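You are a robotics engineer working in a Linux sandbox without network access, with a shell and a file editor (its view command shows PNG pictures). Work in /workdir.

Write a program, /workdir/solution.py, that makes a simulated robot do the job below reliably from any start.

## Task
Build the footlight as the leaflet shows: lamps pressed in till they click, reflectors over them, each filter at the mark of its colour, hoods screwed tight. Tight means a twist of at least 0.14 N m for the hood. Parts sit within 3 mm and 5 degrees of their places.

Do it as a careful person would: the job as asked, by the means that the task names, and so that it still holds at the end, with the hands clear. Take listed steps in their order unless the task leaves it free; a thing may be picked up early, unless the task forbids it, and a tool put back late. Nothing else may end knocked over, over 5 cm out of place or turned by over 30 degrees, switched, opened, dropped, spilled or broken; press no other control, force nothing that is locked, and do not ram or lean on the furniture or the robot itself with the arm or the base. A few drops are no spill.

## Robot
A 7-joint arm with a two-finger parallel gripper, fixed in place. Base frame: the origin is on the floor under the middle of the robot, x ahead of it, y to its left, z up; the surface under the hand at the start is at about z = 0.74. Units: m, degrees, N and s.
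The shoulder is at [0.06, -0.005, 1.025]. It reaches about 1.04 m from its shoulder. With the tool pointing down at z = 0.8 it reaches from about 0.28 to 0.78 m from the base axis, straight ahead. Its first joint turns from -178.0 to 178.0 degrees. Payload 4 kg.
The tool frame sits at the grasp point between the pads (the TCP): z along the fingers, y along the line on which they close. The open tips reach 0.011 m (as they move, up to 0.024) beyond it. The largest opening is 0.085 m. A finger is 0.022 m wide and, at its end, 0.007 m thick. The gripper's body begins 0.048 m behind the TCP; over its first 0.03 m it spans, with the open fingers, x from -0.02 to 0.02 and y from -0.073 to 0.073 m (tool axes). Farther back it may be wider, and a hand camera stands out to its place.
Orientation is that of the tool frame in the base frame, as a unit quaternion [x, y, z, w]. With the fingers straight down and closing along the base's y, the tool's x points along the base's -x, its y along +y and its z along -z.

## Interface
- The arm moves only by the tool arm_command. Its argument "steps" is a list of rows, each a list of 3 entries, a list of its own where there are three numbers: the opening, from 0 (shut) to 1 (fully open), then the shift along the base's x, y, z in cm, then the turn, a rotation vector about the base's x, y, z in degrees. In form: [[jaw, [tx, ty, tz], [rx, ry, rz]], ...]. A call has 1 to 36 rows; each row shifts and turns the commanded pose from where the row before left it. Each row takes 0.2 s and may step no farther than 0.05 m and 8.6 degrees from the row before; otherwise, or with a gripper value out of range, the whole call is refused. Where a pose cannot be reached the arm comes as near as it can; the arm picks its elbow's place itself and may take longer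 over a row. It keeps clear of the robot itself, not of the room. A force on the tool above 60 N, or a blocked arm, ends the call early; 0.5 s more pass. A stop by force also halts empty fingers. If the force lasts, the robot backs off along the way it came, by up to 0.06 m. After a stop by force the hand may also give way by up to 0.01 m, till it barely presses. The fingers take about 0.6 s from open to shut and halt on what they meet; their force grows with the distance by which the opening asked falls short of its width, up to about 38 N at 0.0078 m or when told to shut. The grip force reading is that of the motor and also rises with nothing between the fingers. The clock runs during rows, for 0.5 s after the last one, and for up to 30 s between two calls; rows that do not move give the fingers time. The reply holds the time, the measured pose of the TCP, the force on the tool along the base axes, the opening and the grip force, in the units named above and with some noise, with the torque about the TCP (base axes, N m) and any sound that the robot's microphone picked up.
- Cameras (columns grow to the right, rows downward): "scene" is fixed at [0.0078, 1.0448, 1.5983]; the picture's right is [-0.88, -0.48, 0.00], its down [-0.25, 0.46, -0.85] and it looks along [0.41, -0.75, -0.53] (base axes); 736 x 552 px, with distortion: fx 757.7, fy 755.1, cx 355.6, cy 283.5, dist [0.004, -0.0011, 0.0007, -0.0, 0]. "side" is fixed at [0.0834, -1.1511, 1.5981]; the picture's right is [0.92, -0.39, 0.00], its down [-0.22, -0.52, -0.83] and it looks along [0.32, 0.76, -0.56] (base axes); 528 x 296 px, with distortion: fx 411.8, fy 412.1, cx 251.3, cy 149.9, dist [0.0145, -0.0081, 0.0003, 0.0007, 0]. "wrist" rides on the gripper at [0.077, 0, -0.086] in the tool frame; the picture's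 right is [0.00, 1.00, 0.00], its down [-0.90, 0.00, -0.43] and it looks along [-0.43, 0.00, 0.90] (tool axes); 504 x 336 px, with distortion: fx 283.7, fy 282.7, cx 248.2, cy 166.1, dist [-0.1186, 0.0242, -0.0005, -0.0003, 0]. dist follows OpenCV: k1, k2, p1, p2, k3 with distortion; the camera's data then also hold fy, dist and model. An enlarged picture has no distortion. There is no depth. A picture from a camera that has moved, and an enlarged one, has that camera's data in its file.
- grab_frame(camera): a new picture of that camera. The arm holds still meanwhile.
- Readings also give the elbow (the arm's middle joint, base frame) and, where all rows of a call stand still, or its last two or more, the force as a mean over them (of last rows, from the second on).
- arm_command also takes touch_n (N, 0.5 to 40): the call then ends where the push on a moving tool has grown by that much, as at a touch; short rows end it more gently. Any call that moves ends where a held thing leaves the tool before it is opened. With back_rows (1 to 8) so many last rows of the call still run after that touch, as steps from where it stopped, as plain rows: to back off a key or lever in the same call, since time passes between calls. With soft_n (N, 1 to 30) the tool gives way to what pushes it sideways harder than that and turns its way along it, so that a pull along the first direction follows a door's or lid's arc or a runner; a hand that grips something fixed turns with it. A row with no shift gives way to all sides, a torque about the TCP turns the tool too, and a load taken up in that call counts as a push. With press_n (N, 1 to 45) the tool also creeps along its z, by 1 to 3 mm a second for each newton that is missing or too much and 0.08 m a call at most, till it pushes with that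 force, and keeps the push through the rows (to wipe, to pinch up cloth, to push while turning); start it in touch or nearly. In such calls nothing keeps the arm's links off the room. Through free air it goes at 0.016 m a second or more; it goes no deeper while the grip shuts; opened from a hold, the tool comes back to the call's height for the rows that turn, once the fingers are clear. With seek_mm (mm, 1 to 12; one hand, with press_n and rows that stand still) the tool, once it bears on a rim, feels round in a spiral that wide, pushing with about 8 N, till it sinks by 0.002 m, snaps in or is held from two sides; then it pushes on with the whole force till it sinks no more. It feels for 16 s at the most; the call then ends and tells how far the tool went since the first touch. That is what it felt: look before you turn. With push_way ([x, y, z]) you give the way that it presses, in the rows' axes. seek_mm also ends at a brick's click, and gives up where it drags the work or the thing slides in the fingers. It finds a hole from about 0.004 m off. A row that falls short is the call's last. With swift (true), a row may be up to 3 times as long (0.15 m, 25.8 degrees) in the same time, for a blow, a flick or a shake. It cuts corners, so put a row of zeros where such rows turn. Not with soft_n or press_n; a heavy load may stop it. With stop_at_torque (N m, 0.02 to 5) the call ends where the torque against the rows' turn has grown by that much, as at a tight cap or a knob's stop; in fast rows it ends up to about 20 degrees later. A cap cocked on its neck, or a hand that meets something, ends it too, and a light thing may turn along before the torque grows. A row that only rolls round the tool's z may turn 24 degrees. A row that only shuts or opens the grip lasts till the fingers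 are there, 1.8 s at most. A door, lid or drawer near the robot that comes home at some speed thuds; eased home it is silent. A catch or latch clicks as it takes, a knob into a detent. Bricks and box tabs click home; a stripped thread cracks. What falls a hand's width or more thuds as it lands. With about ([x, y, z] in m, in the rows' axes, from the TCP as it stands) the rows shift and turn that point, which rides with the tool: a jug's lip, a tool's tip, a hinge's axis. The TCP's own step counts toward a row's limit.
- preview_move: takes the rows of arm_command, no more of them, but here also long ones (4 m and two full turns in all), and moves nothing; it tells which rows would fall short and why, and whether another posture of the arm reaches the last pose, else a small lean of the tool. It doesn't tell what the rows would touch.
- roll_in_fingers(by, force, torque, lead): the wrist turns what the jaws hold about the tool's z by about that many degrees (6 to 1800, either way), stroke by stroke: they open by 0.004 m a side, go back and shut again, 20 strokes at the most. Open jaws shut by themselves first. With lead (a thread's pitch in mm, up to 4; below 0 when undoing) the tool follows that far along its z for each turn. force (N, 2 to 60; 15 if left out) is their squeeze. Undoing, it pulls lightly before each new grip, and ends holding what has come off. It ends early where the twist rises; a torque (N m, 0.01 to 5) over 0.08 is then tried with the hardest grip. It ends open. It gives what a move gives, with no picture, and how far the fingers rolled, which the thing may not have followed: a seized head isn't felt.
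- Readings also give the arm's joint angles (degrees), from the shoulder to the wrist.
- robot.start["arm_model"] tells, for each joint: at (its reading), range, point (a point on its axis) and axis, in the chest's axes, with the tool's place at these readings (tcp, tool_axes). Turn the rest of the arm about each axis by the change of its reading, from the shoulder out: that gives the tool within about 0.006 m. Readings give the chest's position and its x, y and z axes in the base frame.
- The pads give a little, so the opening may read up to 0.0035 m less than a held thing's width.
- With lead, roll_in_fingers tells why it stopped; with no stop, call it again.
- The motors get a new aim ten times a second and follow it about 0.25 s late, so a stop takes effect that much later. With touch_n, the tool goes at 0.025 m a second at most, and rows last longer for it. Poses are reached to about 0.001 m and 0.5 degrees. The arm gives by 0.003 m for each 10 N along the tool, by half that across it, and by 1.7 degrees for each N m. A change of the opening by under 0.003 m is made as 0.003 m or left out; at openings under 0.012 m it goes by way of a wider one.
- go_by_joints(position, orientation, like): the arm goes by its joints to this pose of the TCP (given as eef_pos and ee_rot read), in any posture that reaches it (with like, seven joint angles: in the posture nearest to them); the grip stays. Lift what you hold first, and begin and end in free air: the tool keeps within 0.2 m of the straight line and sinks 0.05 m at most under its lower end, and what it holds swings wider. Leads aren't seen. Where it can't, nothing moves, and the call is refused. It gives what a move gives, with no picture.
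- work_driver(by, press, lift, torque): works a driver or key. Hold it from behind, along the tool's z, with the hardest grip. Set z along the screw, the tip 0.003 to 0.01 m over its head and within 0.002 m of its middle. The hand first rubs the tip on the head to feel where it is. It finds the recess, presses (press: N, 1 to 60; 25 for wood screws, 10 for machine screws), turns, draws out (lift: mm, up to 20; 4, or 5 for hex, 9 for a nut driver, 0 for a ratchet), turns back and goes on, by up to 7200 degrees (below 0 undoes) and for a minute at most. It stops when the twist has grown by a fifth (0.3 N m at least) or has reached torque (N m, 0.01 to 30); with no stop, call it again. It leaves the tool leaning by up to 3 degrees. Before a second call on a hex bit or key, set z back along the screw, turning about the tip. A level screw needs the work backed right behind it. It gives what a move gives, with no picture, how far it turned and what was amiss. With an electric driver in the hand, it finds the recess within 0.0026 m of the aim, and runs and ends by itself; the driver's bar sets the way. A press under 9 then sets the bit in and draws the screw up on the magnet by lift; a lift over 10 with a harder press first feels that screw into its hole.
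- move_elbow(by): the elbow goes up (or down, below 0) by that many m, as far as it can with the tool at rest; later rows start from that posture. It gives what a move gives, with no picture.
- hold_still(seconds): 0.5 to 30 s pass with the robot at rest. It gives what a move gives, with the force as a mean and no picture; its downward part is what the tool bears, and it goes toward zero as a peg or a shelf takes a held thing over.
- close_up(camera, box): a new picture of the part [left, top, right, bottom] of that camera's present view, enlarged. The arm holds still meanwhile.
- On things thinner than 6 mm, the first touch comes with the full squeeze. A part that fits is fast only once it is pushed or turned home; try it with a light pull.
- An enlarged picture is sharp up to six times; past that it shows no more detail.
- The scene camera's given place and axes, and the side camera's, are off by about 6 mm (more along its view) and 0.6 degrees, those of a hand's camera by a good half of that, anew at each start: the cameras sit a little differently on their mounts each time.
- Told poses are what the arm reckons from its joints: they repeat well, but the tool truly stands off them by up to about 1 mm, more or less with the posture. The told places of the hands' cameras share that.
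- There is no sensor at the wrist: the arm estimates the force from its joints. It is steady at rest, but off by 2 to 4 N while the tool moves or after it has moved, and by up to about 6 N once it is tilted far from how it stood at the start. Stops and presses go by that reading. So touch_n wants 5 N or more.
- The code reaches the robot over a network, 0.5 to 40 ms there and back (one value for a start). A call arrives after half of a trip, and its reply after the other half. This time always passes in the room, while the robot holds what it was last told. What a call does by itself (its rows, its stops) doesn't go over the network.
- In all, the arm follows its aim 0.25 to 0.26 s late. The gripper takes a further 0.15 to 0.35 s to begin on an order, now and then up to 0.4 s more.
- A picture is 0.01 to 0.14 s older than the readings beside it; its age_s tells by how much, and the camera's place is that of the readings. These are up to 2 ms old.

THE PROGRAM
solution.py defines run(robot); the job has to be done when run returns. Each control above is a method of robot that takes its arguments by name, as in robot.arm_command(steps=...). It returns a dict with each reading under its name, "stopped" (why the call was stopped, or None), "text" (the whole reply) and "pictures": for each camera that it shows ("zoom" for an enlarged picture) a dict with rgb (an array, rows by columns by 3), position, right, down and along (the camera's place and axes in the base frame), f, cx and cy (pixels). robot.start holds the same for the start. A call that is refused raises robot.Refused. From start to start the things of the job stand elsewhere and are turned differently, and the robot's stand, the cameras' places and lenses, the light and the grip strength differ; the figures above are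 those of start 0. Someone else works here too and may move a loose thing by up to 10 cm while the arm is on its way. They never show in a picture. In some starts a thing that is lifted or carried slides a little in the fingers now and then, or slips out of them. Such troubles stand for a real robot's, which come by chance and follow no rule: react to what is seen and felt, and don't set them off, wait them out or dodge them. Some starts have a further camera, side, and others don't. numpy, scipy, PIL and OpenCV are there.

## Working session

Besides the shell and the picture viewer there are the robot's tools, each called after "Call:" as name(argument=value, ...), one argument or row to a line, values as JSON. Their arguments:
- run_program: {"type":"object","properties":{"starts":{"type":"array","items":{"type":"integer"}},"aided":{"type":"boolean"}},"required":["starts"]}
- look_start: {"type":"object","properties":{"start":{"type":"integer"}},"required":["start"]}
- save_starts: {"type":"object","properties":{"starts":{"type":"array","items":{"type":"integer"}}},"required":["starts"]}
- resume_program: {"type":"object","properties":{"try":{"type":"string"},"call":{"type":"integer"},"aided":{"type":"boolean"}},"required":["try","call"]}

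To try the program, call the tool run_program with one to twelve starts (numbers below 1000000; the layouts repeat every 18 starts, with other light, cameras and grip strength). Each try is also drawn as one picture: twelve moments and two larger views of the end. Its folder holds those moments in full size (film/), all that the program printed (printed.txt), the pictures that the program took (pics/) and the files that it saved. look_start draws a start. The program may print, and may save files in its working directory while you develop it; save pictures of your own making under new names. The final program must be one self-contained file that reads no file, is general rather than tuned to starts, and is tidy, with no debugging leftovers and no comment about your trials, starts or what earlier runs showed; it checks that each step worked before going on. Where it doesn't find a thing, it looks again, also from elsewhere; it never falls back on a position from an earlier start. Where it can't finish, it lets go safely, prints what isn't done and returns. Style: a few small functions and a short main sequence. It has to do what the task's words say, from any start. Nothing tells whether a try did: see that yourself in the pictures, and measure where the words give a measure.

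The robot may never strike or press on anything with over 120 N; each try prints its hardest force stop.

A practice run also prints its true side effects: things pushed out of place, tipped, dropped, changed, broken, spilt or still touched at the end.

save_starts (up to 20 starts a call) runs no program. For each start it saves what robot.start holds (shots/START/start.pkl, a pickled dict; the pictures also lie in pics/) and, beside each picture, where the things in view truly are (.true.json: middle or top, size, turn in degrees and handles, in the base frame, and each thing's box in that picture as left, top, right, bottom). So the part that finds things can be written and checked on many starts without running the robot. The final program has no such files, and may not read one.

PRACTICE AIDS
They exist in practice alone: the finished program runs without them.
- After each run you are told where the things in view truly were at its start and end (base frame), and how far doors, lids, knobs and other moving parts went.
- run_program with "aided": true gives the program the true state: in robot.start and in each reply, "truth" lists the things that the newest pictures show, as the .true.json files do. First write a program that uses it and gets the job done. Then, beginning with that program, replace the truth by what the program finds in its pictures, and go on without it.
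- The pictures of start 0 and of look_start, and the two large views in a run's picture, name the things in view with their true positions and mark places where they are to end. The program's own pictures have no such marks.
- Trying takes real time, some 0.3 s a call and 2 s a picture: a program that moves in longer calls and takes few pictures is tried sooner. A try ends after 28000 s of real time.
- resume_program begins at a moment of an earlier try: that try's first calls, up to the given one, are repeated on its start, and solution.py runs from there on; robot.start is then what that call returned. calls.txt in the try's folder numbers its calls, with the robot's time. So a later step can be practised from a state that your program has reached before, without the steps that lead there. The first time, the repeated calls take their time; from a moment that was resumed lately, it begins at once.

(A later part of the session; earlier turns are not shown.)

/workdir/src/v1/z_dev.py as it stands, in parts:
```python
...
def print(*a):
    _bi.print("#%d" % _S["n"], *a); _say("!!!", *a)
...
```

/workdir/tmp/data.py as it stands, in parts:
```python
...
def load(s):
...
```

```bash
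cd /workdir; cut -c1-250 runs/014_start36/trace.txt | awk 'NR>=1 && NR<=290' | sed -n '45,290p'
```

```text
    fit[19] find_housing socket 0.85 [435.3 -95.2 790.2] d [-0.7  7.5  3.7] dtool [ 6.  -3.6 -4.6] turn 0.0
  #56 arm_ 1  t67 [ 434.3 -108.6  920.4] F [ 0.6  1.  -0.5] gap 3.2 q [-14, 20, -5, 106, 12, 54, 68]  
  #57 arm_ 5  t68 [ 396.3 -186.7  919.7] F [-2.   1.9 -2.2] gap 3.2 q [-24, 20, -1, 108, 9, 54, 72]  
  #58 arm_ 1  t69 [ 397.1 -186.2  894.7] F [-1.8  0.2 -0.2] gap 3.2 q [-23, 22, 0, 110, 10, 49, 70]  
    fit[20] find_housing socket 0.83 [ 400.  -174.5  790.1] d [-0.   7.5  3.6] dtool [ 5.6 -4.3 -4.4] turn 0.0
    mount [-2.5  2.   6.2 -2.1 -0.9 -0.6] [('yellow', array([ 394.5, -177.5,  786.5])), ('blue', array([430.3, -99.2, 786.5])), ('green', array([465.9, -21. , 786.5])), ('red', array([501.8,  57. , 786.5]))]
    parts hood[ 794 -335] hood[ 686 -247] hood[ 506 -457] hood[ 428 -303] bfilter[738  42] rfilter[652  44] yfilter[668 -71] gfilter[ 688 -159] reflector[686 154] reflector[734 268] reflector[770 398] reflector[658 346] lamp_[652 220] lamp_[474 238] 
== fetch lamp yellow
== inspect lamp  [409. 196. 748.]
    chose psi 0 tilt 0 stretch 0.46
  #61 arm_ 1  t76 [ 397.  -186.4  919.6] F [-1.   0.7 -4. ] gap 3.2 q [-23, 20, -1, 108, 10, 53, 71]  
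  #62 arm_ 13  t79 [419.6 194.  920.3] F [-2.4  0.5 -2.4] gap 3.2 q [23, 22, -6, 104, 2, 54, -6]  
  #63 arm_ 1  t80 [420.1 194.  911.2] F [-1.5  0.1 -1.7] gap 3.2 q [23, 22, -6, 105, 2, 52, -5]  
    fit[21] fetch/inspect lamp 0.51 [427.6 176.6 748. ] d [-0.7 -5.   0. ] dtool [-2.8  4.3 -0. ] turn 73.3
== pick lamp  [427.6 176.6 748. ]
    chose psi -99 tilt 45 stretch 0.52
  #67 arm_ 1  t81 [420.  194.1 911.4] F [-1.2  0.1 -1.8] gap 30.1 q [23, 22, -6, 105, 2, 52, -5]  {'mean force': [-1.25, 0.07, -1.84]}
  #68 arm_ 19  t86 [420.4 204.2 920.5] F [-0.1 -1.6 -0.3] gap 30.1 q [71, 42, 28, 91, 20, 75, -129]  
  #69 arm_ 4  t87 [419.8 202.7 792.2] F [-2.5 -0.5 -0.3] gap 30.1 q [70, 56, 26, 94, 17, 60, -135]  
    fit[22] fetch/pick/confirm lamp 0.48 [427.6 175.9 748. ] d [-0.3 -0.7  0. ] dtool [0.4 0.5 0.4] turn 0.9
  #71 arm_ 1  t88 [418.2 202.6 791.7] F [-0.1 -1.5 -0.5] gap 30.1 q [70, 55, 26, 95, 17, 59, -134]  
  #72 arm_ 1  t88 [419.8 203.4 791.6] F [-2.  -1.8 -0.2] gap 30.1 q [70, 55, 26, 95, 18, 59, -135]  
  #73 arm_ 1  t89 [419.2 202.4 792.8] F [-0.3 -0.7 -0.9] gap 30.1 q [70, 55, 26, 95, 18, 59, -135]  
  #74 arm_ 6 {'touch_n': 6} t91 [418.6 203.  766. ] F [-2.7 -1.2 -0.5] gap 30.1 q [70, 58, 25, 94, 17, 58, -135]  
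    fit[23] fetch/pick/confirm lamp 0.52 [427.4 175.8 748. ] d [ 0.1 -0.1  0. ] dtool [ 0.1 -0.1  0.1] turn 0.9
  #76 arm_ 1  t92 [419.8 203.1 766.2] F [-1.8 -0.5 -0.8] gap 30.1 q [69, 58, 25, 93, 16, 58, -135]  
  #77 arm_ 1  t92 [418.7 202.9 766. ] F [-1.1  0.3 -0.8] gap 30.1 q [70, 58, 26, 94, 16, 57, -136]  
  #78 arm_ 1  t93 [419.7 202.1 766. ] F [-1.6 -0.5 -1.2] gap 30.1 q [69, 58, 25, 94, 16, 58, -135]  
  #79 arm_ 1 {'touch_n': 6} t94 [419.1 203.2 766.2] F [-1.1 -0.2 -1.7] gap 30.1 q [70, 58, 25, 94, 16, 58, -136]  
  #80 arm_ 1  t94 [419.1 203.1 766.2] F [-1.1 -0.4 -1.7] gap 30.1 q [69, 58, 25, 94, 16, 58, -136]  
  #81 arm_ 1  t95 [419.8 201.7 766.4] F [-1.7  2.   0.2] gap 30.1 q [69, 58, 26, 94, 16, 58, -135]  
  #82 arm_ 1  t96 [418.9 203.  766.4] F [-2.4 -1.6  1. ] gap 30.1 q [70, 58, 26, 95, 17, 57, -136]  
  #83 arm_ 1  t97 [418.9 203.  766.4] F [-2.5 -1.5  1. ] gap 16.0 q [70, 58, 26, 95, 17, 57, -136]  {'mean force': [-2.51, -1.62, 0.98]}
  #84 arm_ 4  t99 [418.7 202.8 919.5] F [ 0.3 -1.2 -1. ] gap 16.0 q [72, 42, 29, 92, 19, 74, -128]  
== put_on socket yellow [ 394.5 -177.5  786.5]
    chose psi 0 tilt -45 stretch 0.62
  #86 arm_ 17  t103 [ 411.5 -185.6  919.6] F [-0.1  1.8 -2.6] gap 16.0 q [-30, 53, -7, 63, 5, 109, -1]  
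  #87 arm_ 2  t105 [ 410.4 -184.6  849.8] F [-1.8 -1.8 -2.6] gap 16.0 q [-29, 58, -6, 66, 5, 100, -1]  
    fit[24] put_on/check_held lamp 0.58 [ 394.4 -177.4  821.1] d [ 0.5  0.  -0.1] dtool [ 0.3 -0.2 -0.2] turn 1.4
    fit[25] put_on socket 0.82 [ 394.  -177.8  787.1] d [-0.5 -0.3  0.6] dtool [-0.6  0.4 -0.2] turn 0.0
  #90 arm_ 2  t106 [ 411.4 -184.8  828.5] F [-1.   0.8 -0.6] gap 16.0 q [-29, 60, -6, 66, 5, 98, -1]  
  #91 arm_ 1  t107 [ 411.4 -184.9  829.5] F [-1.1  0.1 -2.2] gap 16.0 q [-29, 60, -6, 66, 5, 99, -1]  
  #92 arm_ 1  t107 [ 411.8 -184.9  828.8] F [-1.9 -2.2 -3.5] gap 16.0 q [-29, 60, -6, 66, 5, 98, -1]  
  #93 arm_ 1  t108 [ 410.4 -186.   828.6] F [-1.6  0.  -0.8] gap 16.0 q [-29, 60, -6, 66, 5, 99, -1]  
  #94 arm_ 3 {'touch_n': 6} t109 [ 411.4 -185.   818.8] F [-0.2  0.5  2.5] gap 16.0 q [-29, 61, -6, 66, 5, 98, -1]  
  #95 arm_ 1  t110 [ 411.1 -185.   817.8] F [ 0.3  0.  -2.4] gap 29.6 q [-29, 61, -6, 66, 5, 97, -1]  {'mean force': [-0.28, 0.23, -0.9]}
  #96 arm_ 2  t111 [ 411.3 -184.9  862.9] F [-2.6 -0.3 -1.9] gap 29.6 q [-29, 57, -6, 65, 5, 102, -1]  
    fit[26] put_on lamp 0.51 [ 395.4 -177.9  791.2] d [ 1.  -0.3  1. ] dtool [-0.  -0.1 -1.4] turn 0.0
== press_home socket yellow [ 394.5 -177.5  786.5]
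    chose psi 0 tilt 0 stretch 0.40
  #99 arm_ 1  t112 [ 411.5 -185.   862.1] F [-1.4 -0.5 -1.6] gap 0.0 q [-29, 57, -6, 65, 5, 102, -1]  {'mean force': [-1.53, -0.53, -1.76]}
  #100 arm_ 2  t113 [ 411.6 -184.9  921.1] F [-2.3  1.1  0.6] gap 0.0 q [-29, 53, -6, 63, 4, 108, 0]  
  #101 arm_ 9  t116 [ 394.7 -177.   920. ] F [ 0.  -1.9 -2.7] gap 0.0 q [-35, 18, -10, 109, 4, 51, 0]  
  #102 arm_ 2  t117 [ 394.5 -178.   853.4] F [-0.3  0.  -1. ] gap 0.0 q [-34, 25, -8, 114, 5, 40, -1]  
  #103 arm_ 1  t117 [ 395.  -177.8  854.6] F [-1.1  0.2 -1.5] gap 0.0 q [-34, 25, -8, 114, 5, 40, -1]  
  #104 arm_ 1  t118 [ 394.  -177.7  854.5] F [ 0.2  0.5 -2.4] gap 0.0 q [-34, 25, -8, 115, 5, 39, -1]  
  #105 arm_ 1  t119 [ 394.8 -176.8  853.7] F [-0.7 -0.6 -2.2] gap 0.0 q [-34, 25, -8, 114, 5, 40, -1]  
  #106 arm_ 3 {'touch_n': 6} t120 [ 394.9 -177.8  844.8] F [-1.2  0.   0.4] gap 0.0 q [-34, 26, -8, 115, 6, 38, -2] stopped in row 3: the force on the tool changed by as much as was asked; the commanded pose now lies on the row's line, as far along a
  #107 arm_ 8 {'press_n': 15} t122 [ 394.5 -178.   843.5] F [-5.   3.5 16.2] gap 0.0 q [-34, 26, -8, 116, 6, 37, -2]  {'mean force': [-4.3, 3.03, 13.94], 'heard': 'snap'}
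  #108 arm_ 1  t123 [ 394.9 -176.5  867.6] F [-1.3 -0.7 -3. ] gap 0.0 q [-34, 24, -8, 114, 5, 42, -1]  
== fetch lamp blue
== inspect lamp  [405. 270. 748.]
    chose psi 0 tilt 0 stretch 0.49
  #110 arm_ 2  t124 [ 394.4 -177.2  919.6] F [-2.8  1.3 -0.5] gap 0.0 q [-35, 18, -9, 109, 3, 51, 0]  
  #111 arm_ 14  t127 [415.6 268.3 919.6] F [ 0.2 -0.8 -0.7] gap 0.0 q [18, 29, -28, 96, 16, 58, -19]  
  #112 arm_ 1  t128 [417.  266.3 912.1] F [-1.1  1.3 -1.1] gap 0.0 q [17, 29, -28, 98, 16, 56, -18]  
    fit[27] fetch/inspect lamp 0.54 [420.5 250.2 748. ] d [ 0.5 -4.8  0. ] dtool [-2.2  4.3 -0. ] turn 90.1
== pick lamp  [420.5 250.2 748. ]
    chose psi -124 tilt 45 stretch 0.62
  #116 arm_ 1  t130 [416.8 266.7 911.9] F [-1.   2.1 -1.6] gap 30.1 q [17, 29, -28, 97, 16, 56, -18]  {'mean force': [-1.09, 1.52, -1.46]}
  #117 arm_ 19  t134 [420.2 279.5 920.8] F [-0.3 -0.9 -0.1] gap 30.1 q [60, 52, 13, 64, 17, 98, -141]  
  #118 arm_ 4  t135 [421.1 276.8 791.3] F [-1.1 -0.7  0.8] gap 30.1 q [59, 63, 11, 67, 16, 86, -147]  
    fit[28] fetch/pick/confirm lamp 0.48 [419.6 249.2 748. ] d [-1.1 -1.1  0. ] dtool [0.7 1.1 0.8] turn 0.8
  #120 arm_ 1  t136 [419.6 277.7 791.8] F [-1.8 -0.2 -0.5] gap 30.1 q [59, 62, 11, 68, 16, 85, -147]  
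  #121 arm_ 1  t137 [419.5 277.9 790.9] F [-0.4  0.1 -1. ] gap 30.1 q [59, 63, 11, 68, 16, 85, -147]  
  #122 arm_ 1  t137 [419.  276.7 790.9] F [-0.4 -0.9  1.4] gap 30.1 q [59, 63, 11, 68, 16, 86, -146]  
  #123 arm_ 5 {'touch_n': 6} t139 [419.1 277.5 766.6] F [-0.3 -0.7  0.8] gap 30.1 q [59, 65, 11, 68, 16, 83, -148]  
    fit[29] fetch/pick/confirm lamp 0.52 [419.8 249.2 748. ] d [ 0.4 -0.   0. ] dtool [ 0.  -0.4  0. ] turn 0.5
  #125 arm_ 1  t140 [419.1 277.5 766.7] F [-0.5 -0.7  0.7] gap 30.1 q [59, 65, 11, 68, 16, 83, -148]  
  #126 arm_ 1  t140 [420.2 277.4 766.6] F [-1.  -1.1 -0.7] gap 30.1 q [59, 65, 11, 67, 16, 83, -148]  
  #127 arm_ 1  t141 [419.7 276.6 766.2] F [-0.6  0.5 -1.2] gap 30.1 q [59, 65, 11, 67, 15, 84, -148]  
  #128 arm_ 1 {'touch_n': 6} t142 [420.1 278.2 766.6] F [ 0.3 -1.3  0.9] gap 30.1 q [59, 65, 11, 67, 16, 84, -148]  
  #129 arm_ 1  t142 [419.8 276.8 766.6] F [-2.4  0.   0. ] gap 30.1 q [59, 65, 11, 68, 16, 83, -148]  
  #130 arm_ 1  t143 [419.7 277.3 765.8] F [-2.4 -1.3 -0.4] gap 30.1 q [59, 65, 11, 67, 16, 84, -148]  
  #131 arm_ 1  t144 [419.3 277.8 765.6] F [-1.4  0.7 -0.2] gap 30.1 q [59, 65, 11, 67, 16, 84, -147]  
  #132 arm_ 1  t145 [420.  277.3 766.5] F [-1.4 -0.5 -2.3] gap 16.0 q [59, 65, 11, 67, 16, 84, -148]  {'mean force': [-1.08, -0.3, -1.52]}
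  #133 arm_ 4  t146 [419.9 277.2 919.8] F [-2.3  0.  -0.9] gap 16.0 q [59, 52, 11, 65, 18, 98, -142]  
== put_on socket blue [430.3 -99.2 786.5]
    chose psi 0 tilt -45 stretch 0.62
  #135 arm_ 17  t150 [ 448.  -103.2  920.1] F [-0.5  1.1  0.9] gap 16.0 q [-25, 55, -24, 62, 13, 110, -11]  
  #136 arm_ 2  t151 [ 448.6 -103.1  848.2] F [-2.5 -0.7  0.4] gap 16.0 q [-24, 61, -22, 64, 14, 102, -11]  
    fit[30] put_on/check_held lamp 0.60 [431.8 -99.7 820.4] d [ 1.1 -0.3  0.3] dtool [ 0.6  0.1 -1. ] turn 1.3
    fit[31] put_on socket 0.84 [ 429.6 -100.   786.9] d [-0.7 -0.8  0.4] dtool [-0.6  1.   0.1] turn 0.0
  #139 arm_ 2  t152 [ 447.9 -103.7  828.2] F [-1.3  1.4 -0.6] gap 16.0 q [-24, 62, -22, 65, 14, 100, -11]  
  #140 arm_ 1  t153 [ 447.6 -103.7  829.9] F [-0.8  1.9 -1.3] gap 16.0 q [-24, 62, -22, 65, 14, 99, -11]  
  #141 arm_ 1  t154 [ 448.7 -103.6  827.6] F [-0.8  0.5  0.9] gap 16.0 q [-24, 62, -22, 64, 14, 100, -10]  
  #142 arm_ 1  t154 [ 448.8 -102.6  829.3] F [ 0.   0.6 -1.8] gap 16.0 q [-24, 62, -22, 65, 14, 99, -11]  
  #143 arm_ 3 {'touch_n': 6} t156 [ 448.1 -103.6  818.1] F [-1.   0.1  0.3] gap 16.0 q [-24, 63, -22, 65, 14, 99, -10] stopped in row 3: the force on the tool changed by as much as was asked; the commanded pose now lies on the row's line, as far alon
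  #144 arm_ 1  t157 [ 448.1 -103.6  818.1] F [-0.6  0.  -0.5] gap 29.6 q [-24, 63, -22, 65, 14, 99, -10]  {'mean force': [-0.86, 0.02, -0.28]}
  #145 arm_ 2  t158 [ 448.3 -103.8  863. ] F [-2.1 -2.2 -4.7] gap 29.6 q [-24, 59, -22, 64, 13, 103, -10]  
    fit[32] put_on lamp 0.48 [ 431.5 -100.   791.1] d [ 1.2 -0.8  0.9] dtool [ 0.3  0.5 -1.6] turn 0.0
== press_home socket blue [430.3 -99.2 786.5]
    chose psi 0 tilt 0 stretch 0.41
  #148 arm_ 1  t159 [ 448.4 -103.9  863.4] F [-2.  -2.1 -4.5] gap 0.0 q [-24, 59, -22, 64, 13, 103, -10]  {'mean force': [-2.0, -2.18, -4.55]}
  #149 arm_ 2  t160 [ 448.4 -103.9  920.1] F [-0.5 -1.4 -2.9] gap 0.0 q [-24, 55, -22, 62, 12, 110, -10]  
  #150 arm_ 9  t162 [429.2 -98.7 919.8] F [-1.3  0.1  0.2] gap 0.0 q [-37, 21, -28, 108, 12, 52, -10]  
  #151 arm_ 2  t163 [430.8 -99.3 853.8] F [ 0.1 -0.9  0.7] gap 0.0 q [-33, 28, -25, 113, 17, 41, -15]  
  #152 arm_ 1  t164 [430.5 -99.4 854. ] F [-0.2 -0.7  1.1] gap 0.0 q [-33, 28, -25, 113, 17, 41, -15]  
  #153 arm_ 3 {'touch_n': 6} t165 [430.1 -99.3 844.7] F [-2.   0.1  1.7] gap 0.0 q [-33, 29, -24, 114, 18, 40, -15] stopped in row 3: the force on the tool changed by as much as was asked; the commanded pose now lies on the row's line, as far along a
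  #154 arm_ 8 {'press_n': 15} t168 [430.1 -99.6 843.4] F [-4.4  1.2 14.2] gap 0.0 q [-32, 29, -24, 114, 18, 39, -15]  {'mean force': [-3.88, 1.21, 12.73], 'heard': 'snap'}
  #155 arm_ 1  t168 [430.3 -98.9 866.8] F [-0.6  0.7 -3.6] gap 0.0 q [-33, 26, -25, 112, 16, 44, -13]  
== fetch lamp green
== inspect lamp  [459. 238. 748.]
    chose psi 0 tilt 0 stretch 0.52
  #157 arm_ 2  t169 [430.2 -99.  920.4] F [-2.5  1.7 -2.7] gap 0.0 q [-36, 21, -27, 108, 12, 53, -10]  
  #158 arm_ 13  t172 [470.2 236.8 919.2] F [ 0.  -1.2  0.1] gap 0.0 q [6, 34, -37, 91, 22, 62, -23]  
  #159 arm_ 1  t173 [470.3 236.4 912.3] F [-0.2 -0.8  1.2] gap 0.0 q [6, 35, -37, 91, 23, 61, -23]  
    fit[33] fetch/inspect lamp 0.63 [489.1 240.3 748. ] d [ 0.8 -2.2  0. ] dtool [-0.3  2.3 -0. ] turn 17.5
== pick lamp  [489.1 240.3 748. ]
    chose psi -9 tilt 0 stretch 0.48
  #162 arm_ 1  t175 [470.3 236.3 912.4] F [-0.1 -0.7  1.2] gap 30.1 q [6, 35, -37, 91, 23, 61, -23]  {'mean force': [-0.14, -0.83, 1.23]}
  #163 arm_ 5  t176 [471.4 234.5 920.6] F [-2.5  0.  -1.2] gap 30.1 q [7, 33, -34, 91, 21, 61, -30]  
  #164 arm_ 4  t178 [471.  234.4 790.6] F [-1.6  1.6 -0.3] gap 30.1 q [11, 44, -28, 99, 28, 43, -36]  
    fit[34] fetch/pick/confirm lamp 0.72 [488.8 240.4 748. ] d [-0.2  0.   0. ] dtool [-0.2 -0.1  0. ] turn 0.1
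  #166 arm_ 6 {'touch_n': 6} t179 [470.1 235.  765.4] F [-1.5 -0.3 -1. ] gap 30.1 q [12, 47, -26, 100, 30, 40, -38]  
    fit[35] fetch/pick/confirm lamp 0.72 [488.8 240.3 748. ] d [ 0.  -0.1  0. ] dtool [-0.   0.1 -0. ] turn 0.1
  #168 arm_ 1  t180 [471.4 234.4 766.1] F [-0.9  1.  -1. ] gap 30.1 q [13, 46, -26, 100, 30, 39, -38]  
  #169 arm_ 1  t181 [471.4 234.3 765.3] F [-0.6  0.  -1.3] gap 30.1 q [12, 47, -26, 99, 30, 40, -37]  
  #170 arm_ 1  t181 [470.5 234.3 765.1] F [-2.   0.1 -2.3] gap 30.1 q [12, 47, -26, 100, 30, 40, -37]  
  #171 arm_ 1 {'touch_n': 6} t182 [470.6 234.4 766.2] F [-1.2 -0.4 -2.6] gap 30.1 q [13, 46, -26, 100, 30, 39, -38]  
  #172 arm_ 1  t183 [471.1 235.2 765.5] F [-0.5  0.1 -1.8] gap 30.1 q [13, 47, -26, 99, 30, 41, -38]  
  #173 arm_ 1  t184 [470.5 233.9 765.1] F [ 0.7 -0.3  0.4] gap 30.1 q [12, 47, -26, 100, 30, 40, -37]  
  #174 arm_ 1  t184 [470.8 235.3 765.4] F [-0.9 -0.3 -1.6] gap 30.1 q [13, 47, -26, 100, 30, 39, -38]  
  #175 arm_ 1  t186 [470.9 235.3 765.4] F [-0.9 -0.3 -1.4] gap 15.7 q [13, 47, -26, 100, 30, 39, -38]  {'mean force': [-0.95, -0.34, -1.51]}
  #176 arm_ 4  t187 [470.5 235.2 920.3] F [ 0.5 -0.2 -1.6] gap 15.7 q [7, 33, -34, 91, 21, 61, -30]  
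== put_aside
  #178 arm_ 5  t189 [490.3 299.8 919.4] F [-1.3  1.  -0.7] gap 15.7 q [20, 37, -24, 81, 16, 64, -61]  
  #179 arm_ 4  t190 [490.2 300.4 785.7] F [-2.3  0.7 -2.1] gap 15.7 q [22, 48, -20, 88, 21, 46, -65]  
  #180 arm_ 5 {'touch_n': 6} t191 [489.6 300.  765.3] F [-1.6 -1.1  2. ] gap 15.7 q [22, 50, -20, 89, 23, 44, -66]  
  #181 arm_ 1  t192 [489.7 299.9 764.4] F [-1.  -1.2 -0.1] gap 29.6 q [22, 50, -20, 89, 23, 44, -66]  {'mean force': [-1.2, -1.25, 0.84]}
== inspect lamp  [507.7 295.7 747.9]
    chose psi 0 tilt 0 stretch 0.56
  #183 arm_ 4  t195 [490.  299.6 919.6] F [-2.4  0.  -2.4] gap 29.6 q [20, 37, -25, 80, 17, 65, -62]  
  #184 arm_ 9  t197 [489.8 296.4 920. ] F [-0.6  1.3 -2.8] gap 29.6 q [14, 40, -36, 80, 24, 67, -22]  
  #185 arm_ 1  t198 [488.6 297.5 912.2] F [-0.9 -0.8 -1.7] gap 29.6 q [14, 40, -35, 81, 24, 66, -22]  
    fit[36] fetch/inspect lamp 0.59 [506.6 289.8 747.9] d [-1.  -5.8  0. ] dtool [-3.9  4.4  0. ] turn 13.6
== pick lamp  [506.6 289.8 747.9]
    chose psi -45 tilt 45 stretch 0.41
  #188 arm_ 1  t199 [488.6 297.6 912.1] F [-0.8 -0.7 -1.6] gap 29.6 q [14, 40, -35, 81, 24, 66, -22]  {'mean force': [-0.91, -0.77, -1.82]}
  #189 arm_ 11  t203 [479.8 297.7 920.3] F [ 0.3 -1.7 -1.4] gap 29.6 q [76, 31, 24, 112, 57, 36, -118]  
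  #190 arm_ 4  t205 [479.2 296.  791.1] F [ 0.  -0.2  0.8] gap 29.6 q [82, 51, 34, 115, 72, 18, -146]  
    fit[37] fetch/pick/confirm lamp 0.56 [507.3 289.7 747.9] d [ 0.7 -0.   0. ] dtool [ 0.5 -0.1  0.5] turn 0.3
  #192 arm_ 1  t206 [480.4 296.6 791.4] F [-1.5  1.2 -0.4] gap 29.6 q [82, 51, 33, 115, 72, 18, -145]  
  #193 arm_ 1  t207 [479.  296.2 791.5] F [-0.6 -0.9 -0.8] gap 29.6 q [82, 51, 34, 115, 72, 18, -145]  
  #194 arm_ 1  t208 [480.  297.  791.4] F [ 0.7 -1.  -1.1] gap 29.6 q [83, 52, 34, 115, 72, 18, -147]  
  #195 arm_ 6 {'touch_n': 6} t209 [480.7 295.6 765.6] F [-1.3 -1.1  0.1] gap 29.6 q [83, 56, 36, 115, 74, 14, -151]  
    fit[38] fetch/pick/confirm lamp 0.42 [507.5 291.5 747.9] d [0.  0.8 0. ] dtool [-0.1 -0.8 -0.1] turn 3.6
  #197 arm_ 1  t210 [479.8 297.3 765.6] F [-1.   0.3  0.6] gap 29.6 q [88, 59, 43, 117, 95, 7, -171]  
  #198 arm_ 1  t211 [479.7 295.9 765.8] F [-1.7 -2.3 -0.2] gap 29.6 q [86, 57, 40, 118, 98, 9, -173]  
  #199 arm_ 1  t212 [480.6 297.  765.4] F [-0.1 -0.7 -1.9] gap 29.6 q [86, 57, 40, 117, 93, 9, -168]  
  #200 arm_ 1 {'touch_n': 6} t213 [479.2 296.5 766.1] F [ 0.3 -0.9 -1. ] gap 29.6 q [85, 57, 38, 117, 94, 12, -169]  
  #201 arm_ 1  t213 [479.4 296.2 766.2] F [-0.4 -0.6 -2. ] gap 29.6 q [84, 56, 36, 117, 94, 13, -168]  
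  #202 arm_ 1  t214 [480.1 296.3 765.8] F [ 0.1  0.6 -0.6] gap 29.6 q [82, 55, 35, 117, 96, 14, -169]  
  #203 arm_ 1  t215 [480.2 296.4 765.8] F [-0.1  0.6 -0.4] gap 29.6 q [82, 55, 35, 117, 96, 14, -169]  
  #204 arm_ 1  t216 [480.1 297.1 766.2] F [-1.3 -0.7 -1.1] gap 15.7 q [83, 55, 35, 117, 94, 14, -167]  {'mean force': [-1.09, -0.04, -1.07]}
  #205 arm_ 4  t218 [479.9 296.9 920.7] F [-1.   1.2 -2.4] gap 15.7 q [72, 29, 18, 114, 64, 35, -121]  
== put_on socket green [465.9 -21.  786.5]
    chose psi 0 tilt -45 stretch 0.65
  #207 arm_ 13  t222 [485.1 -21.9 919. ] F [-1.7 -1.  -1.6] gap 15.7 q [-11, 58, -20, 54, 11, 114, -9]  
  #208 arm_ 2  t222 [483.8 -21.5 847.8] F [-1.9  0.4 -0.8] gap 15.7 q [-10, 63, -19, 57, 12, 106, -9]  
    fit[39] put_on/check_held lamp 0.58 [466.1 -21.  819.4] d [ 0.4 -0.2 -0.4] dtool [ 0.6  0.2 -0. ] turn 0.8
    fit[40] put_on socket 0.83 [465.6 -21.6 787. ] d [-0.3 -0.6  0.5] dtool [-0.5  0.6 -0.2] turn 0.0
  #211 arm_ 2  t223 [484.6 -22.7 828.7] F [-1.6  0.3 -0.4] gap 15.7 q [-10, 65, -18, 57, 12, 104, -9]  
  #212 arm_ 1  t224 [483.8 -21.7 829.2] F [-1.1 -0.3  0.9] gap 15.7 q [-10, 65, -18, 57, 12, 104, -9]  
  #213 arm_ 1  t225 [483.9 -21.6 828.1] F [-0.9 -0.4  1.3] gap 15.7 q [-10, 65, -18, 57, 12, 104, -9]  
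  #214 arm_ 1  t226 [483.9 -21.9 828.2] F [-0.9 -0.4  1.1] gap 15.7 q [-10, 65, -18, 57, 12, 104, -9]  
  #215 arm_ 3 {'touch_n': 6} t227 [484.3 -22.  818.6] F [-3.1 -1.   2.3] gap 15.7 q [-10, 65, -18, 58, 12, 103, -9]  
  #216 arm_ 1  t228 [484.6 -22.1 817.1] F [-2.  -0.7  0.5] gap 30.1 q [-10, 66, -18, 58, 12, 103, -9]  {'mean force': [-2.61, -0.77, 1.59]}
  #217 arm_ 2  t229 [484.4 -22.3 862.7] F [-3.5 -2.4 -3.2] gap 30.1 q [-10, 62, -18, 57, 11, 107, -9]  
    fit[41] put_on lamp 0.51 [467.  -21.3 790.8] d [ 1.1 -0.3  0.6] dtool [ 0.3  0.3 -1.2] turn 0.0
== press_home socket green [465.9 -21.  786.5]
    chose psi 0 tilt 0 stretch 0.43
  #220 arm_ 1  t230 [484.5 -22.3 862.8] F [-3.4 -2.3 -3.3] gap 0.0 q [-10, 62, -18, 57, 11, 107, -9]  {'mean force': [-3.36, -2.27, -3.38]}
  #221 arm_ 2  t231 [484.6 -22.3 919.7] F [-2.  -1.3 -4.9] gap 0.0 q [-11, 58, -20, 54, 11, 113, -9]  
  #222 arm_ 9  t233 [465.9 -20.6 920.2] F [-1.1 -0.2 -2.6] gap 0.0 q [-21, 23, -24, 104, 11, 54, -11]  
  #223 arm_ 2  t234 [466.  -20.5 853.5] F [-1.1 -0.5 -0.6] gap 0.0 q [-19, 30, -23, 109, 16, 44, -15]  
  #224 arm_ 1  t235 [466.1 -20.7 854.5] F [-2.6  1.6 -2.6] gap 0.0 q [-19, 30, -23, 109, 16, 43, -15]  
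  #225 arm_ 1  t236 [465.6 -21.6 854.3] F [-1.1  1.9 -1.7] gap 0.0 q [-19, 30, -23, 109, 16, 43, -15]  
  #226 arm_ 1  t236 [465.7 -20.6 853.4] F [-1.3 -0.3 -0.8] gap 0.0 q [-19, 30, -23, 109, 16, 43, -15]  
  #227 arm_ 3 {'touch_n': 6} t238 [466.8 -20.9 844.9] F [-0.9  0.2 -0.8] gap 0.0 q [-19, 31, -22, 109, 17, 42, -15] stopped in row 3: the force on the tool changed by as much as was asked; the commanded pose now lies on the row's line, as far along a
  #228 arm_ 8 {'press_n': 15} t240 [466.9 -21.  843.5] F [-5.5 -0.3 15.2] gap 0.0 q [-18, 31, -22, 110, 17, 41, -16]  {'mean force': [-4.89, -0.25, 13.71], 'heard': 'snap'}
  #229 arm_ 1  t240 [464.6 -21.1 866.3] F [ 0.7  0.1 -3.9] gap 0.0 q [-20, 28, -23, 108, 15, 45, -14]  
!!! Mishap: the arm fell short
== recover
== look_round
  #230 arm_ 2  t242 [465.1 -21.1 920.9] F [-0.6  0.1 -3.6] gap 0.0 q [-21, 23, -25, 104, 12, 54, -11]  
  #231 arm_ 1  t243 [465.4 -21.  920.4] F [-2.4  0.5 -3.3] gap 4.0 q [-21, 23, -25, 104, 12, 54, -11]  {'mean force': [-1.81, 0.36, -3.32]}
  #232 go_b 0  t245 [ 419.1  -18.9 1079.9] F [ 0.5 -0.8 -4.2] gap 4.0 q [-3, 6, 0, 93, 0, 80, 0]  
  #233 arm_ 9  t248 [ 250.6 -312.5 1079.9] F [-0.2 -1.5 -0.3] gap 4.0 q [-34, 7, 28, 92, -3, 80, 12]  
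  #235 arm_ 3  t249 [ 311.7 -390.9 1080.3] F [-2.7  0.2 -1.4] gap 4.0 q [-34, 7, 27, 96, -8, 57, 13]  
  #237 arm_ 4  t250 [ 386.5 -485.9 1079.7] F [-2.8  1.6 -0.7] gap 4.0 q [-39, 15, 25, 93, -19, 38, 21]  
  #239 arm_ 8  t253 [ 567.2 -247.2 1079.6] F [-0.5  0.2 -0.5] gap 4.0 q [-15, 12, 14, 97, -10, 36, 11]  
  #241 arm_ 3  t255 [ 459.8 -198.3 1080. ] F [-0.5 -0.7 -1.5] gap 4.0 q [-13, 4, 15, 99, -3, 56, 6]  
  #243 arm_ 3  t256 [ 366.6 -158.8 1080.6] F [ 0.7  0.3 -4.3] gap 4.0 q [-14, 4, 15, 95, -1, 80, 6]  
  #245 arm_ 5  t258 [ 398.7   32.1 1079.2] F [-1.8 -2.6 -0.8] gap 4.0 q [4, 4, -1, 95, 0, 80, 0]  
  #247 arm_ 3  t259 [ 498.7   38.9 1080.1] F [ 0.  -2.3 -2.5] gap 4.0 q [3, 4, -1, 99, 0, 56, 0]  
  #249 arm_ 3  t260 [ 618.    49.4 1079.6] F [-3.2 -0.5 -1.2] gap 4.0 q [4, 11, -1, 97, 1, 35, -1]  
  #251 arm_ 8  t262 [ 522.4  334.1 1080.8] F [-1.7 -2.4 -2. ] gap 4.0 q [27, 13, -12, 95, 10, 36, -13]  
  #253 arm_ 4  t264 [ 421.6  268.3 1080.5] F [ 0.7  0.6 -1.7] gap 4.0 q [24, 5, -14, 98, 3, 56, -7]  
  #255 arm_ 3  t265 [ 337.3  215.2 1080.1] F [ 0.   1.  -2.5] gap 4.0 q [24, 6, -14, 93, 1, 80, -6]  
    mount [-2.5  2.   6.2 -2.1 -0.9 -0.6] [('yellow', array([ 394.5, -177.5,  786.5])), ('blue', array([430.3, -99.2, 786.5])), ('green', array([465.9, -21. , 786.5])), ('red', array([501.8,  57. , 786.5]))]
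    parts hood[ 506 -459] hood[ 794 -333] hood[ 684 -245] hood[ 428 -303] bfilter[738  42] yfilter[666 -71] rfilter[654  44] gfilter[ 688 -159] reflector[658 346] reflector[770 398] reflector[686 154] reflector[734 268] lamp_[652 218]
== press_home socket green [465.9 -21.  786.5]
    chose psi 0 tilt 0 stretch 0.43
  #258 arm_ 1  t271 [ 337.3  215.5 1079.9] F [-0.3  1.1 -1.2] gap 0.0 q [24, 6, -14, 93, 1, 80, -6]  {'mean force': [-0.41, 1.04, -1.29]}
  #259 arm_ 11  t274 [466.  -21.8 919.7] F [-0.4  0.7 -0.9] gap 0.0 q [-1, 21, 2, 105, -1, 53, 2]  
  #260 arm_ 2  t275 [464.8 -20.2 853.8] F [-1.4 -0.6 -4.1] gap 0.0 q [-1, 27, 2, 110, -1, 42, 2]  
  #261 arm_ 1  t275 [466.7 -21.3 855. ] F [-2.5 -0.3 -1.8] gap 0.0 q [0, 27, 2, 110, -1, 42, 1]  
  #262 arm_ 1  t276 [465.4 -21.  853.9] F [-1.4 -0.3 -0.8] gap 0.0 q [0, 27, 2, 110, -1, 42, 1]  
  #263 arm_ 1  t277 [466.6 -21.1 854.1] F [-2.6 -0.2 -0.1] gap 0.0 q [-1, 27, 2, 110, -2, 42, 2]  
  #264 arm_ 3 {'touch_n': 6} t278 [465.1 -21.  843.5] F [ 0.  -1.   1.3] gap 0.0 q [-1, 28, 2, 110, -1, 40, 2] stopped in row 3: the force on the tool changed by as much as was asked; the commanded pose now lies on the row's line, as far along as the
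  #265 arm_ 8 {'press_n': 15} t280 [465.2 -21.  843.3] F [-4.3 -0.4 14.3] gap 0.0 q [-1, 28, 2, 110, -1, 40, 2]  {'mean force': [-4.38, -0.49, 14.05]}
  #266 arm_ 8 {'press_n': 25} t282 [465.2 -21.  843.3] F [-5.9 -0.8 24.3] gap 0.0 q [-1, 28, 2, 111, -1, 40, 2]  {'mean force': [-6.25, -0.63, 24.09]}
  #267 arm_ 8 {'press_n': 35} t284 [465.2 -21.  843.2] F [-8.7 -0.8 34.9] gap 0.0 q [-1, 28, 2, 111, -1, 39, 2]  {'mean force': [-8.65, -0.62, 34.21]}
  #268 arm_ 8 {'press_n': 45} t287 [465.2 -21.  843.1] F [-11.8  -0.4  46. ] gap 0.0 q [-1, 28, 2, 111, -1, 39, 2]  {'mean force': [-11.51, -0.52, 44.51]}
  #269 arm_ 1  t288 [465.4 -20.7 853.8] F [-0.1  0.4 -1.8] gap 0.0 q [-1, 28, 2, 109, -1, 42, 2]  
!!! Mishap: the arm fell short
== recover
== look_round
  #270 arm_ 2  t290 [466.6 -20.4 919.7] F [-1.5  0.1 -0.5] gap 0.0 q [-1, 21, 2, 104, -1, 54, 1]  
  #271 arm_ 1  t291 [466.7 -20.5 919.6] F [-1.4  0.2 -0.3] gap 4.0 q [-1, 21, 2, 104, -1, 54, 1]  {'mean force': [-1.32, 0.14, -0.49]}
  #272 go_b 0  t293 [ 419.9  -18.8 1079.7] F [ 0.1 -1.9 -2.4] gap 4.0 q [0, 6, 2, 93, 0, 80, 1]  
  #273 arm_ 8  t295 [ 277.5 -288.2 1079.5] F [-0.9 -0.1 -0.7] gap 4.0 q [-29, 7, 27, 93, -3, 80, 11]  
  #275 arm_ 3  t296 [ 347.7 -358.5 1080.5] F [-0.4  1.3 -2.4] gap 4.0 q [-29, 6, 27, 96, -7, 58, 12]  
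  #277 arm_ 4  t298 [ 431.2 -445.5 1079.8] F [-1.9  1.5  0.2] gap 4.0 q [-33, 14, 24, 95, -18, 37, 20]  
  #279 arm_ 8  t301 [ 589.9 -191.9 1080.4] F [-2.   0.6 -1.5] gap 4.0 q [-10, 11, 13, 97, -9, 35, 10]  
  #281 arm_ 4  t303 [ 476.  -153.9 1080.2] F [ 0.3 -2.  -1.9] gap 4.0 q [-8, 4, 14, 99, -3, 56, 5]  
  #283 arm_ 3  t304 [ 380.1 -122.9 1080.2] F [ 0.6  0.2 -0.3] gap 4.0 q [-8, 4, 14, 96, -1, 79, 4]  
  #285 arm_ 5  t306 [ 393.9   68.7 1079.5] F [-0.4 -0.2 -2.7] gap 4.0 q [9, 4, -2, 95, 0, 80, -1]  
  #287 arm_ 3  t308 [ 492.6   88.2 1080.2] F [-1.7 -0.8 -2.6] gap 4.0 q [9, 4, -2, 99, 0, 56, -1]  
  #289 arm_ 3  t309 [ 611.1  108.5 1079.5] F [-2.1 -0.5 -2.6] gap 4.0 q [9, 12, -2, 97, 2, 35, -2]  
  #291 arm_ 8  t311 [ 488.2  381.8 1080.4] F [ 0.7 -0.9 -1.2] gap 4.0 q [33, 14, -12, 94, 12, 37, -14]  
  #293 arm_ 3  t313 [ 393.   307.8 1080.5] F [-1.4  0.  -0.1] gap 4.0 q [30, 6, -15, 97, 4, 56, -9]  
  #295 arm_ 3  t314 [ 315.3  246.5 1079.8] F [-1.1  1.6 -2.4] gap 4.0 q [30, 6, -15, 93, 1, 80, -8]  
    mount [-2.5  2.   6.2 -2.1 -0.9 -0.6] [('yellow', array([ 394.5, -177.5,  786.5])), ('blue', array([430.3, -99.2, 786.5])), ('green', array([465.9, -21. , 786.5])), ('red', array([501.8,  57. , 786.5]))]
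    parts hood[ 794 -335] hood[ 506 -457] hood[ 684 -247] hood[ 428 -303] bfilter[738  42] rfilter[652  44] yfilter[668 -71] gfilter[ 688 -159] reflector[770 398] reflector[734 268] reflector[658 346] reflector[686 154] lamp_[652 218]
```

```bash
cd /workdir; ls runs/014_start36; sed -n '70,80p;105,108p' runs/014_start36/calls.txt | cut -c1-400
```

```text
calls.txt
film
film.png
log.pkl
pics
printed.txt
solution.py
trace.txt
70 86.9 s close_up
71 87.7 s arm_command
72 88.4 s arm_command
73 89.1 s arm_command
74 91.0 s arm_command
75 91.0 s close_up
76 91.7 s arm_command
77 92.4 s arm_command
78 93.1 s arm_command
79 93.8 s arm_command
80 94.5 s arm_command
105 118.8 s arm_command
106 120.1 s arm_command
107 122.2 s arm_command
108 122.9 s arm_command
```

```bash
cd /workdir; cat > solution.py <<'E'
import numpy as np, pickle
from scipy.spatial.transform import Rotation as R
def run(robot):
    aim=np.array(robot.start['eef_pos']); out=[]
    def go(d,tag,n=1,still=0,**k):
        nonlocal aim
        l=robot.arm_command(steps=[[1,list(np.array(d)/10/n),[0,0,0]]]*n+[[1,[0,0,0],[0,0,0]]]*still,**k); aim=aim+np.array(d)/1000
        e=(np.array(l['eef_pos'])-aim)*1000; out.append((tag,d,e,l['ee_rot'],l['t'])); return l
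    l=go([0,0,-140],'down',4); print(l['text'])
    rng=np.random.default_rng(0)
    for i in range(8): go([0,0,0],'zero')
    for i in range(12): go([0,0,20*(-1)**i],'z20')
    for i in range(12): go([0,0,20*(-1)**i],'z20still',still=3)
    for i in range(12): go([0,0,20*(-1)**i],'z20slow',n=4,touch_n=6)
    for i in range(12): go([0.3*(-1)**(i//6),0,0],'x0.3')
    for i in range(8): go([0,0,2*(-1)**i],'z2')
    for i in range(8): go([40*(-1)**i,0,0],'x40')
    for i in range(4):
        l=robot.hold_still(seconds=1); out.append(('hold',0,(np.array(l['eef_pos'])-aim)*1000,l['ee_rot'],l['t']))
    pickle.dump(out,open('out.pkl','wb'))
E
```

```text
(no output)
```

Call:
run_program(
  starts=[36],
)

```text
start 36: the program ran to its end; ended at 74 s after 77 calls; force stops 0; side effects: none; picture: runs/015_start36/film.png
truly, at the start (base frame, m): footlight housing middle [0.448, -0.061, 0.768], turned -115.0 degrees; reflector middle [0.657, 0.344, 0.76], turned 107.0 degrees; red filter middle [0.652, 0.041, 0.75], turned 114.0 degrees; reflector middle [0.685, 0.152, 0.76], turned -77.0 degrees; green filter middle [0.686, -0.162, 0.75], turned -70.0 degrees; reflector middle [0.768, 0.394, 0.76], turned 27.0 degrees; blue filter middle [0.736, 0.039, 0.75], turned -80.0 degrees; reflector middle [0.733, 0.266, 0.76], turned 59.0 degrees; yellow filter middle [0.665, -0.075, 0.75], turned -41.0 degrees; lamp middle [0.42, 0.265, 0.748], turned 90.0 degrees; hood middle [0.427, -0.306, 0.77], turned -136.0 degrees; lamp middle [0.423, 0.19, 0.748], turned 107.0 degrees; hood middle [0.504, -0.46, 0.77], turned 55.0 degrees; lamp middle [0.474, 0.235, 0.748], turned -162.0 degrees; hood middle [0.683, -0.249, 0.77], turned -129.0 degrees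; lamp middle [0.649, 0.217, 0.748], turned -48.0 degrees
truly, at the end (base frame, m): footlight housing middle [0.448, -0.061, 0.768], turned -115.0 degrees; reflector middle [0.657, 0.344, 0.76], turned 107.0 degrees; red filter middle [0.652, 0.041, 0.75], turned 114.0 degrees; reflector middle [0.685, 0.152, 0.76], turned -77.0 degrees; green filter middle [0.686, -0.162, 0.75], turned -70.0 degrees; reflector middle [0.768, 0.394, 0.76], turned 27.0 degrees; blue filter middle [0.736, 0.039, 0.75], turned -80.0 degrees; reflector middle [0.733, 0.266, 0.76], turned 59.0 degrees; yellow filter middle [0.665, -0.075, 0.75], turned -41.0 degrees; lamp middle [0.42, 0.265, 0.748], turned 90.0 degrees; hood middle [0.427, -0.306, 0.77], turned -136.0 degrees; lamp middle [0.423, 0.19, 0.748], turned 107.0 degrees; hood middle [0.504, -0.46, 0.77], turned 55.0 degrees; lamp middle [0.474, 0.235, 0.748], turned -162.0 degrees; hood middle [0.683, -0.249, 0.77], turned -129.0 degrees; lamp middle [0.649, 0.217, 0.748], turned -48.0 degrees
t: 1.5
eef_pos: [0.5111, 0.0642, 0.897]
ee_rot: [-0.001, 1.0, 0.0, 0.0]
force: [0.6, 0.1, 0.2]
moment: [0.02, 0.12, -0.02]
finger_gap: 0.0851
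grasp_force: 0.1
joint angles: [-27.1, 42.8, -59.0, 96.3, 40.1, 64.6, 136.7]
elbow: [0.3068, -0.136, 1.337]
joints allow a turn about the tool's z of: [360.0, -60.0]
chest position: [-0.0002, -0.0001, 1.025]
chest axes: [[1.0, 0.0, 0.0], [0.0, 1.0, 0.0], [0.0, 0.0, 1.0]]
```

```bash
cd /workdir; python3 -c "
import pickle,numpy as np
np.set_printoptions(precision=1,suppress=True,linewidth=200)
o=pickle.load(open('runs/015_start36/out.pkl','rb'))
import itertools
for k,g in itertools.groupby(o,key=lambda x:x[0]):
    E=np.array([x[2] for x in g]); print(k,'mean',E.mean(0),'sd',E.std(0).round(2)); print('  ',' '.join(str(e) for e in E))
"
```

```text
down mean [0.2 0.1 0.1] sd [0. 0. 0.]
   [0.2 0.1 0.1]
zero mean [0.3 0.2 0. ] sd [0. 0. 0.]
   [0.2 0.2 0. ] [0.3 0.2 0. ] [0.3 0.2 0. ] [0.3 0.2 0. ] [0.3 0.3 0. ] [0.3 0.3 0. ] [0.3 0.2 0. ] [0.3 0.2 0. ]
z20 mean [-0.   0.4  0. ] sd [0.2 0.4 0.3]
   [ 0.   0.1 -0.4] [-0.1  0.5 -0.4] [ 0.  -0.1  0.3] [-0.1  1.1 -0.4] [-0.2  0.1  0.3] [ 0.3  0.9 -0.1] [-0.4  0.3  0.5] [ 0.   0.7 -0.2] [0.1 0.1 0.6] [-0.2  1.   0.1] [ 0.2 -0.3 -0.1] [-0.1  0.5 -0.2]
z20still mean [-0.1  0.3  0.1] sd [0.3 0.2 0.2]
   [-0.4  0.2 -0.1] [0.2 0.8 0. ] [ 0.2  0.3 -0.3] [0.3 0.1 0.6] [-0.1 -0.1  0. ] [-0.6  0.3  0.3] [0.1 0.5 0.1] [-0.5  0.7  0. ] [-0.2  0.3 -0.3] [0.4 0.2 0.2] [-0.2  0.2  0.1] [0.2 0.2 0. ]
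z20slow mean [ 0.2  0.2 -7.4] sd [0.2 0.3 5.1]
   [ 0.1 -0.2 -0.1] [-0.2  0.9  0.1] [  0.2   0.1 -11.3] [  0.3   0.4 -11.7] [ -0.1   0.2 -11.2] [  0.    0.  -11.7] [  0.4   0.4 -11.6] [  0.5   0.1 -11.9] [  0.4   0.2 -11.8] [ 0.1  0.1 -2.6] [ 0.3  0.3 -2. ] [ 0.2  0.1 -2.7]
x0.3 mean [-0.1  0.  -2.7] sd [0.3 0.1 0.1]
   [ 0.   0.1 -2.9] [-0.3  0.1 -2.8] [ 0.3 -0.1 -2.7] [-0.1 -0.1 -2.7] [-0.4 -0.1 -2.7] [-0.7 -0.1 -2.7] [-0.4  0.  -2.7] [-0.1  0.  -2.7] [ 0.2 -0.1 -2.7] [ 0.5 -0.1 -2.7] [-0.2  0.3 -2.7] [ 0.2  0.3 -2.7]
z2 mean [ 0.1  0.2 -2.8] sd [0.1 0.1 0.2]
   [ 0.3  0.2 -2.5] [ 0.   0.2 -2.7] [ 0.3  0.2 -2.5] [ 0.2  0.2 -2.9] [ 0.1  0.3 -2.7] [ 0.   0.3 -2.9] [ 0.3  0.  -2.9] [ 0.   0.4 -3. ]
x40 mean [ 0.1  0.2 -3. ] sd [0.4 0.2 0.3]
   [ 0.4  0.4 -3.3] [-0.7  0.3 -2.9] [ 0.5  0.  -3.4] [ 0.  -0.1 -2.7] [ 0.5  0.1 -3.3] [-0.2  0.1 -2.8] [ 0.2  0.4 -2.8] [-0.2  0.1 -2.5]
hold mean [ 0.1  0.  -2.7] sd [0. 0. 0.]
   [ 0.1  0.  -2.7] [ 0.1  0.  -2.7] [ 0.1  0.  -2.7] [ 0.1  0.  -2.7]
```

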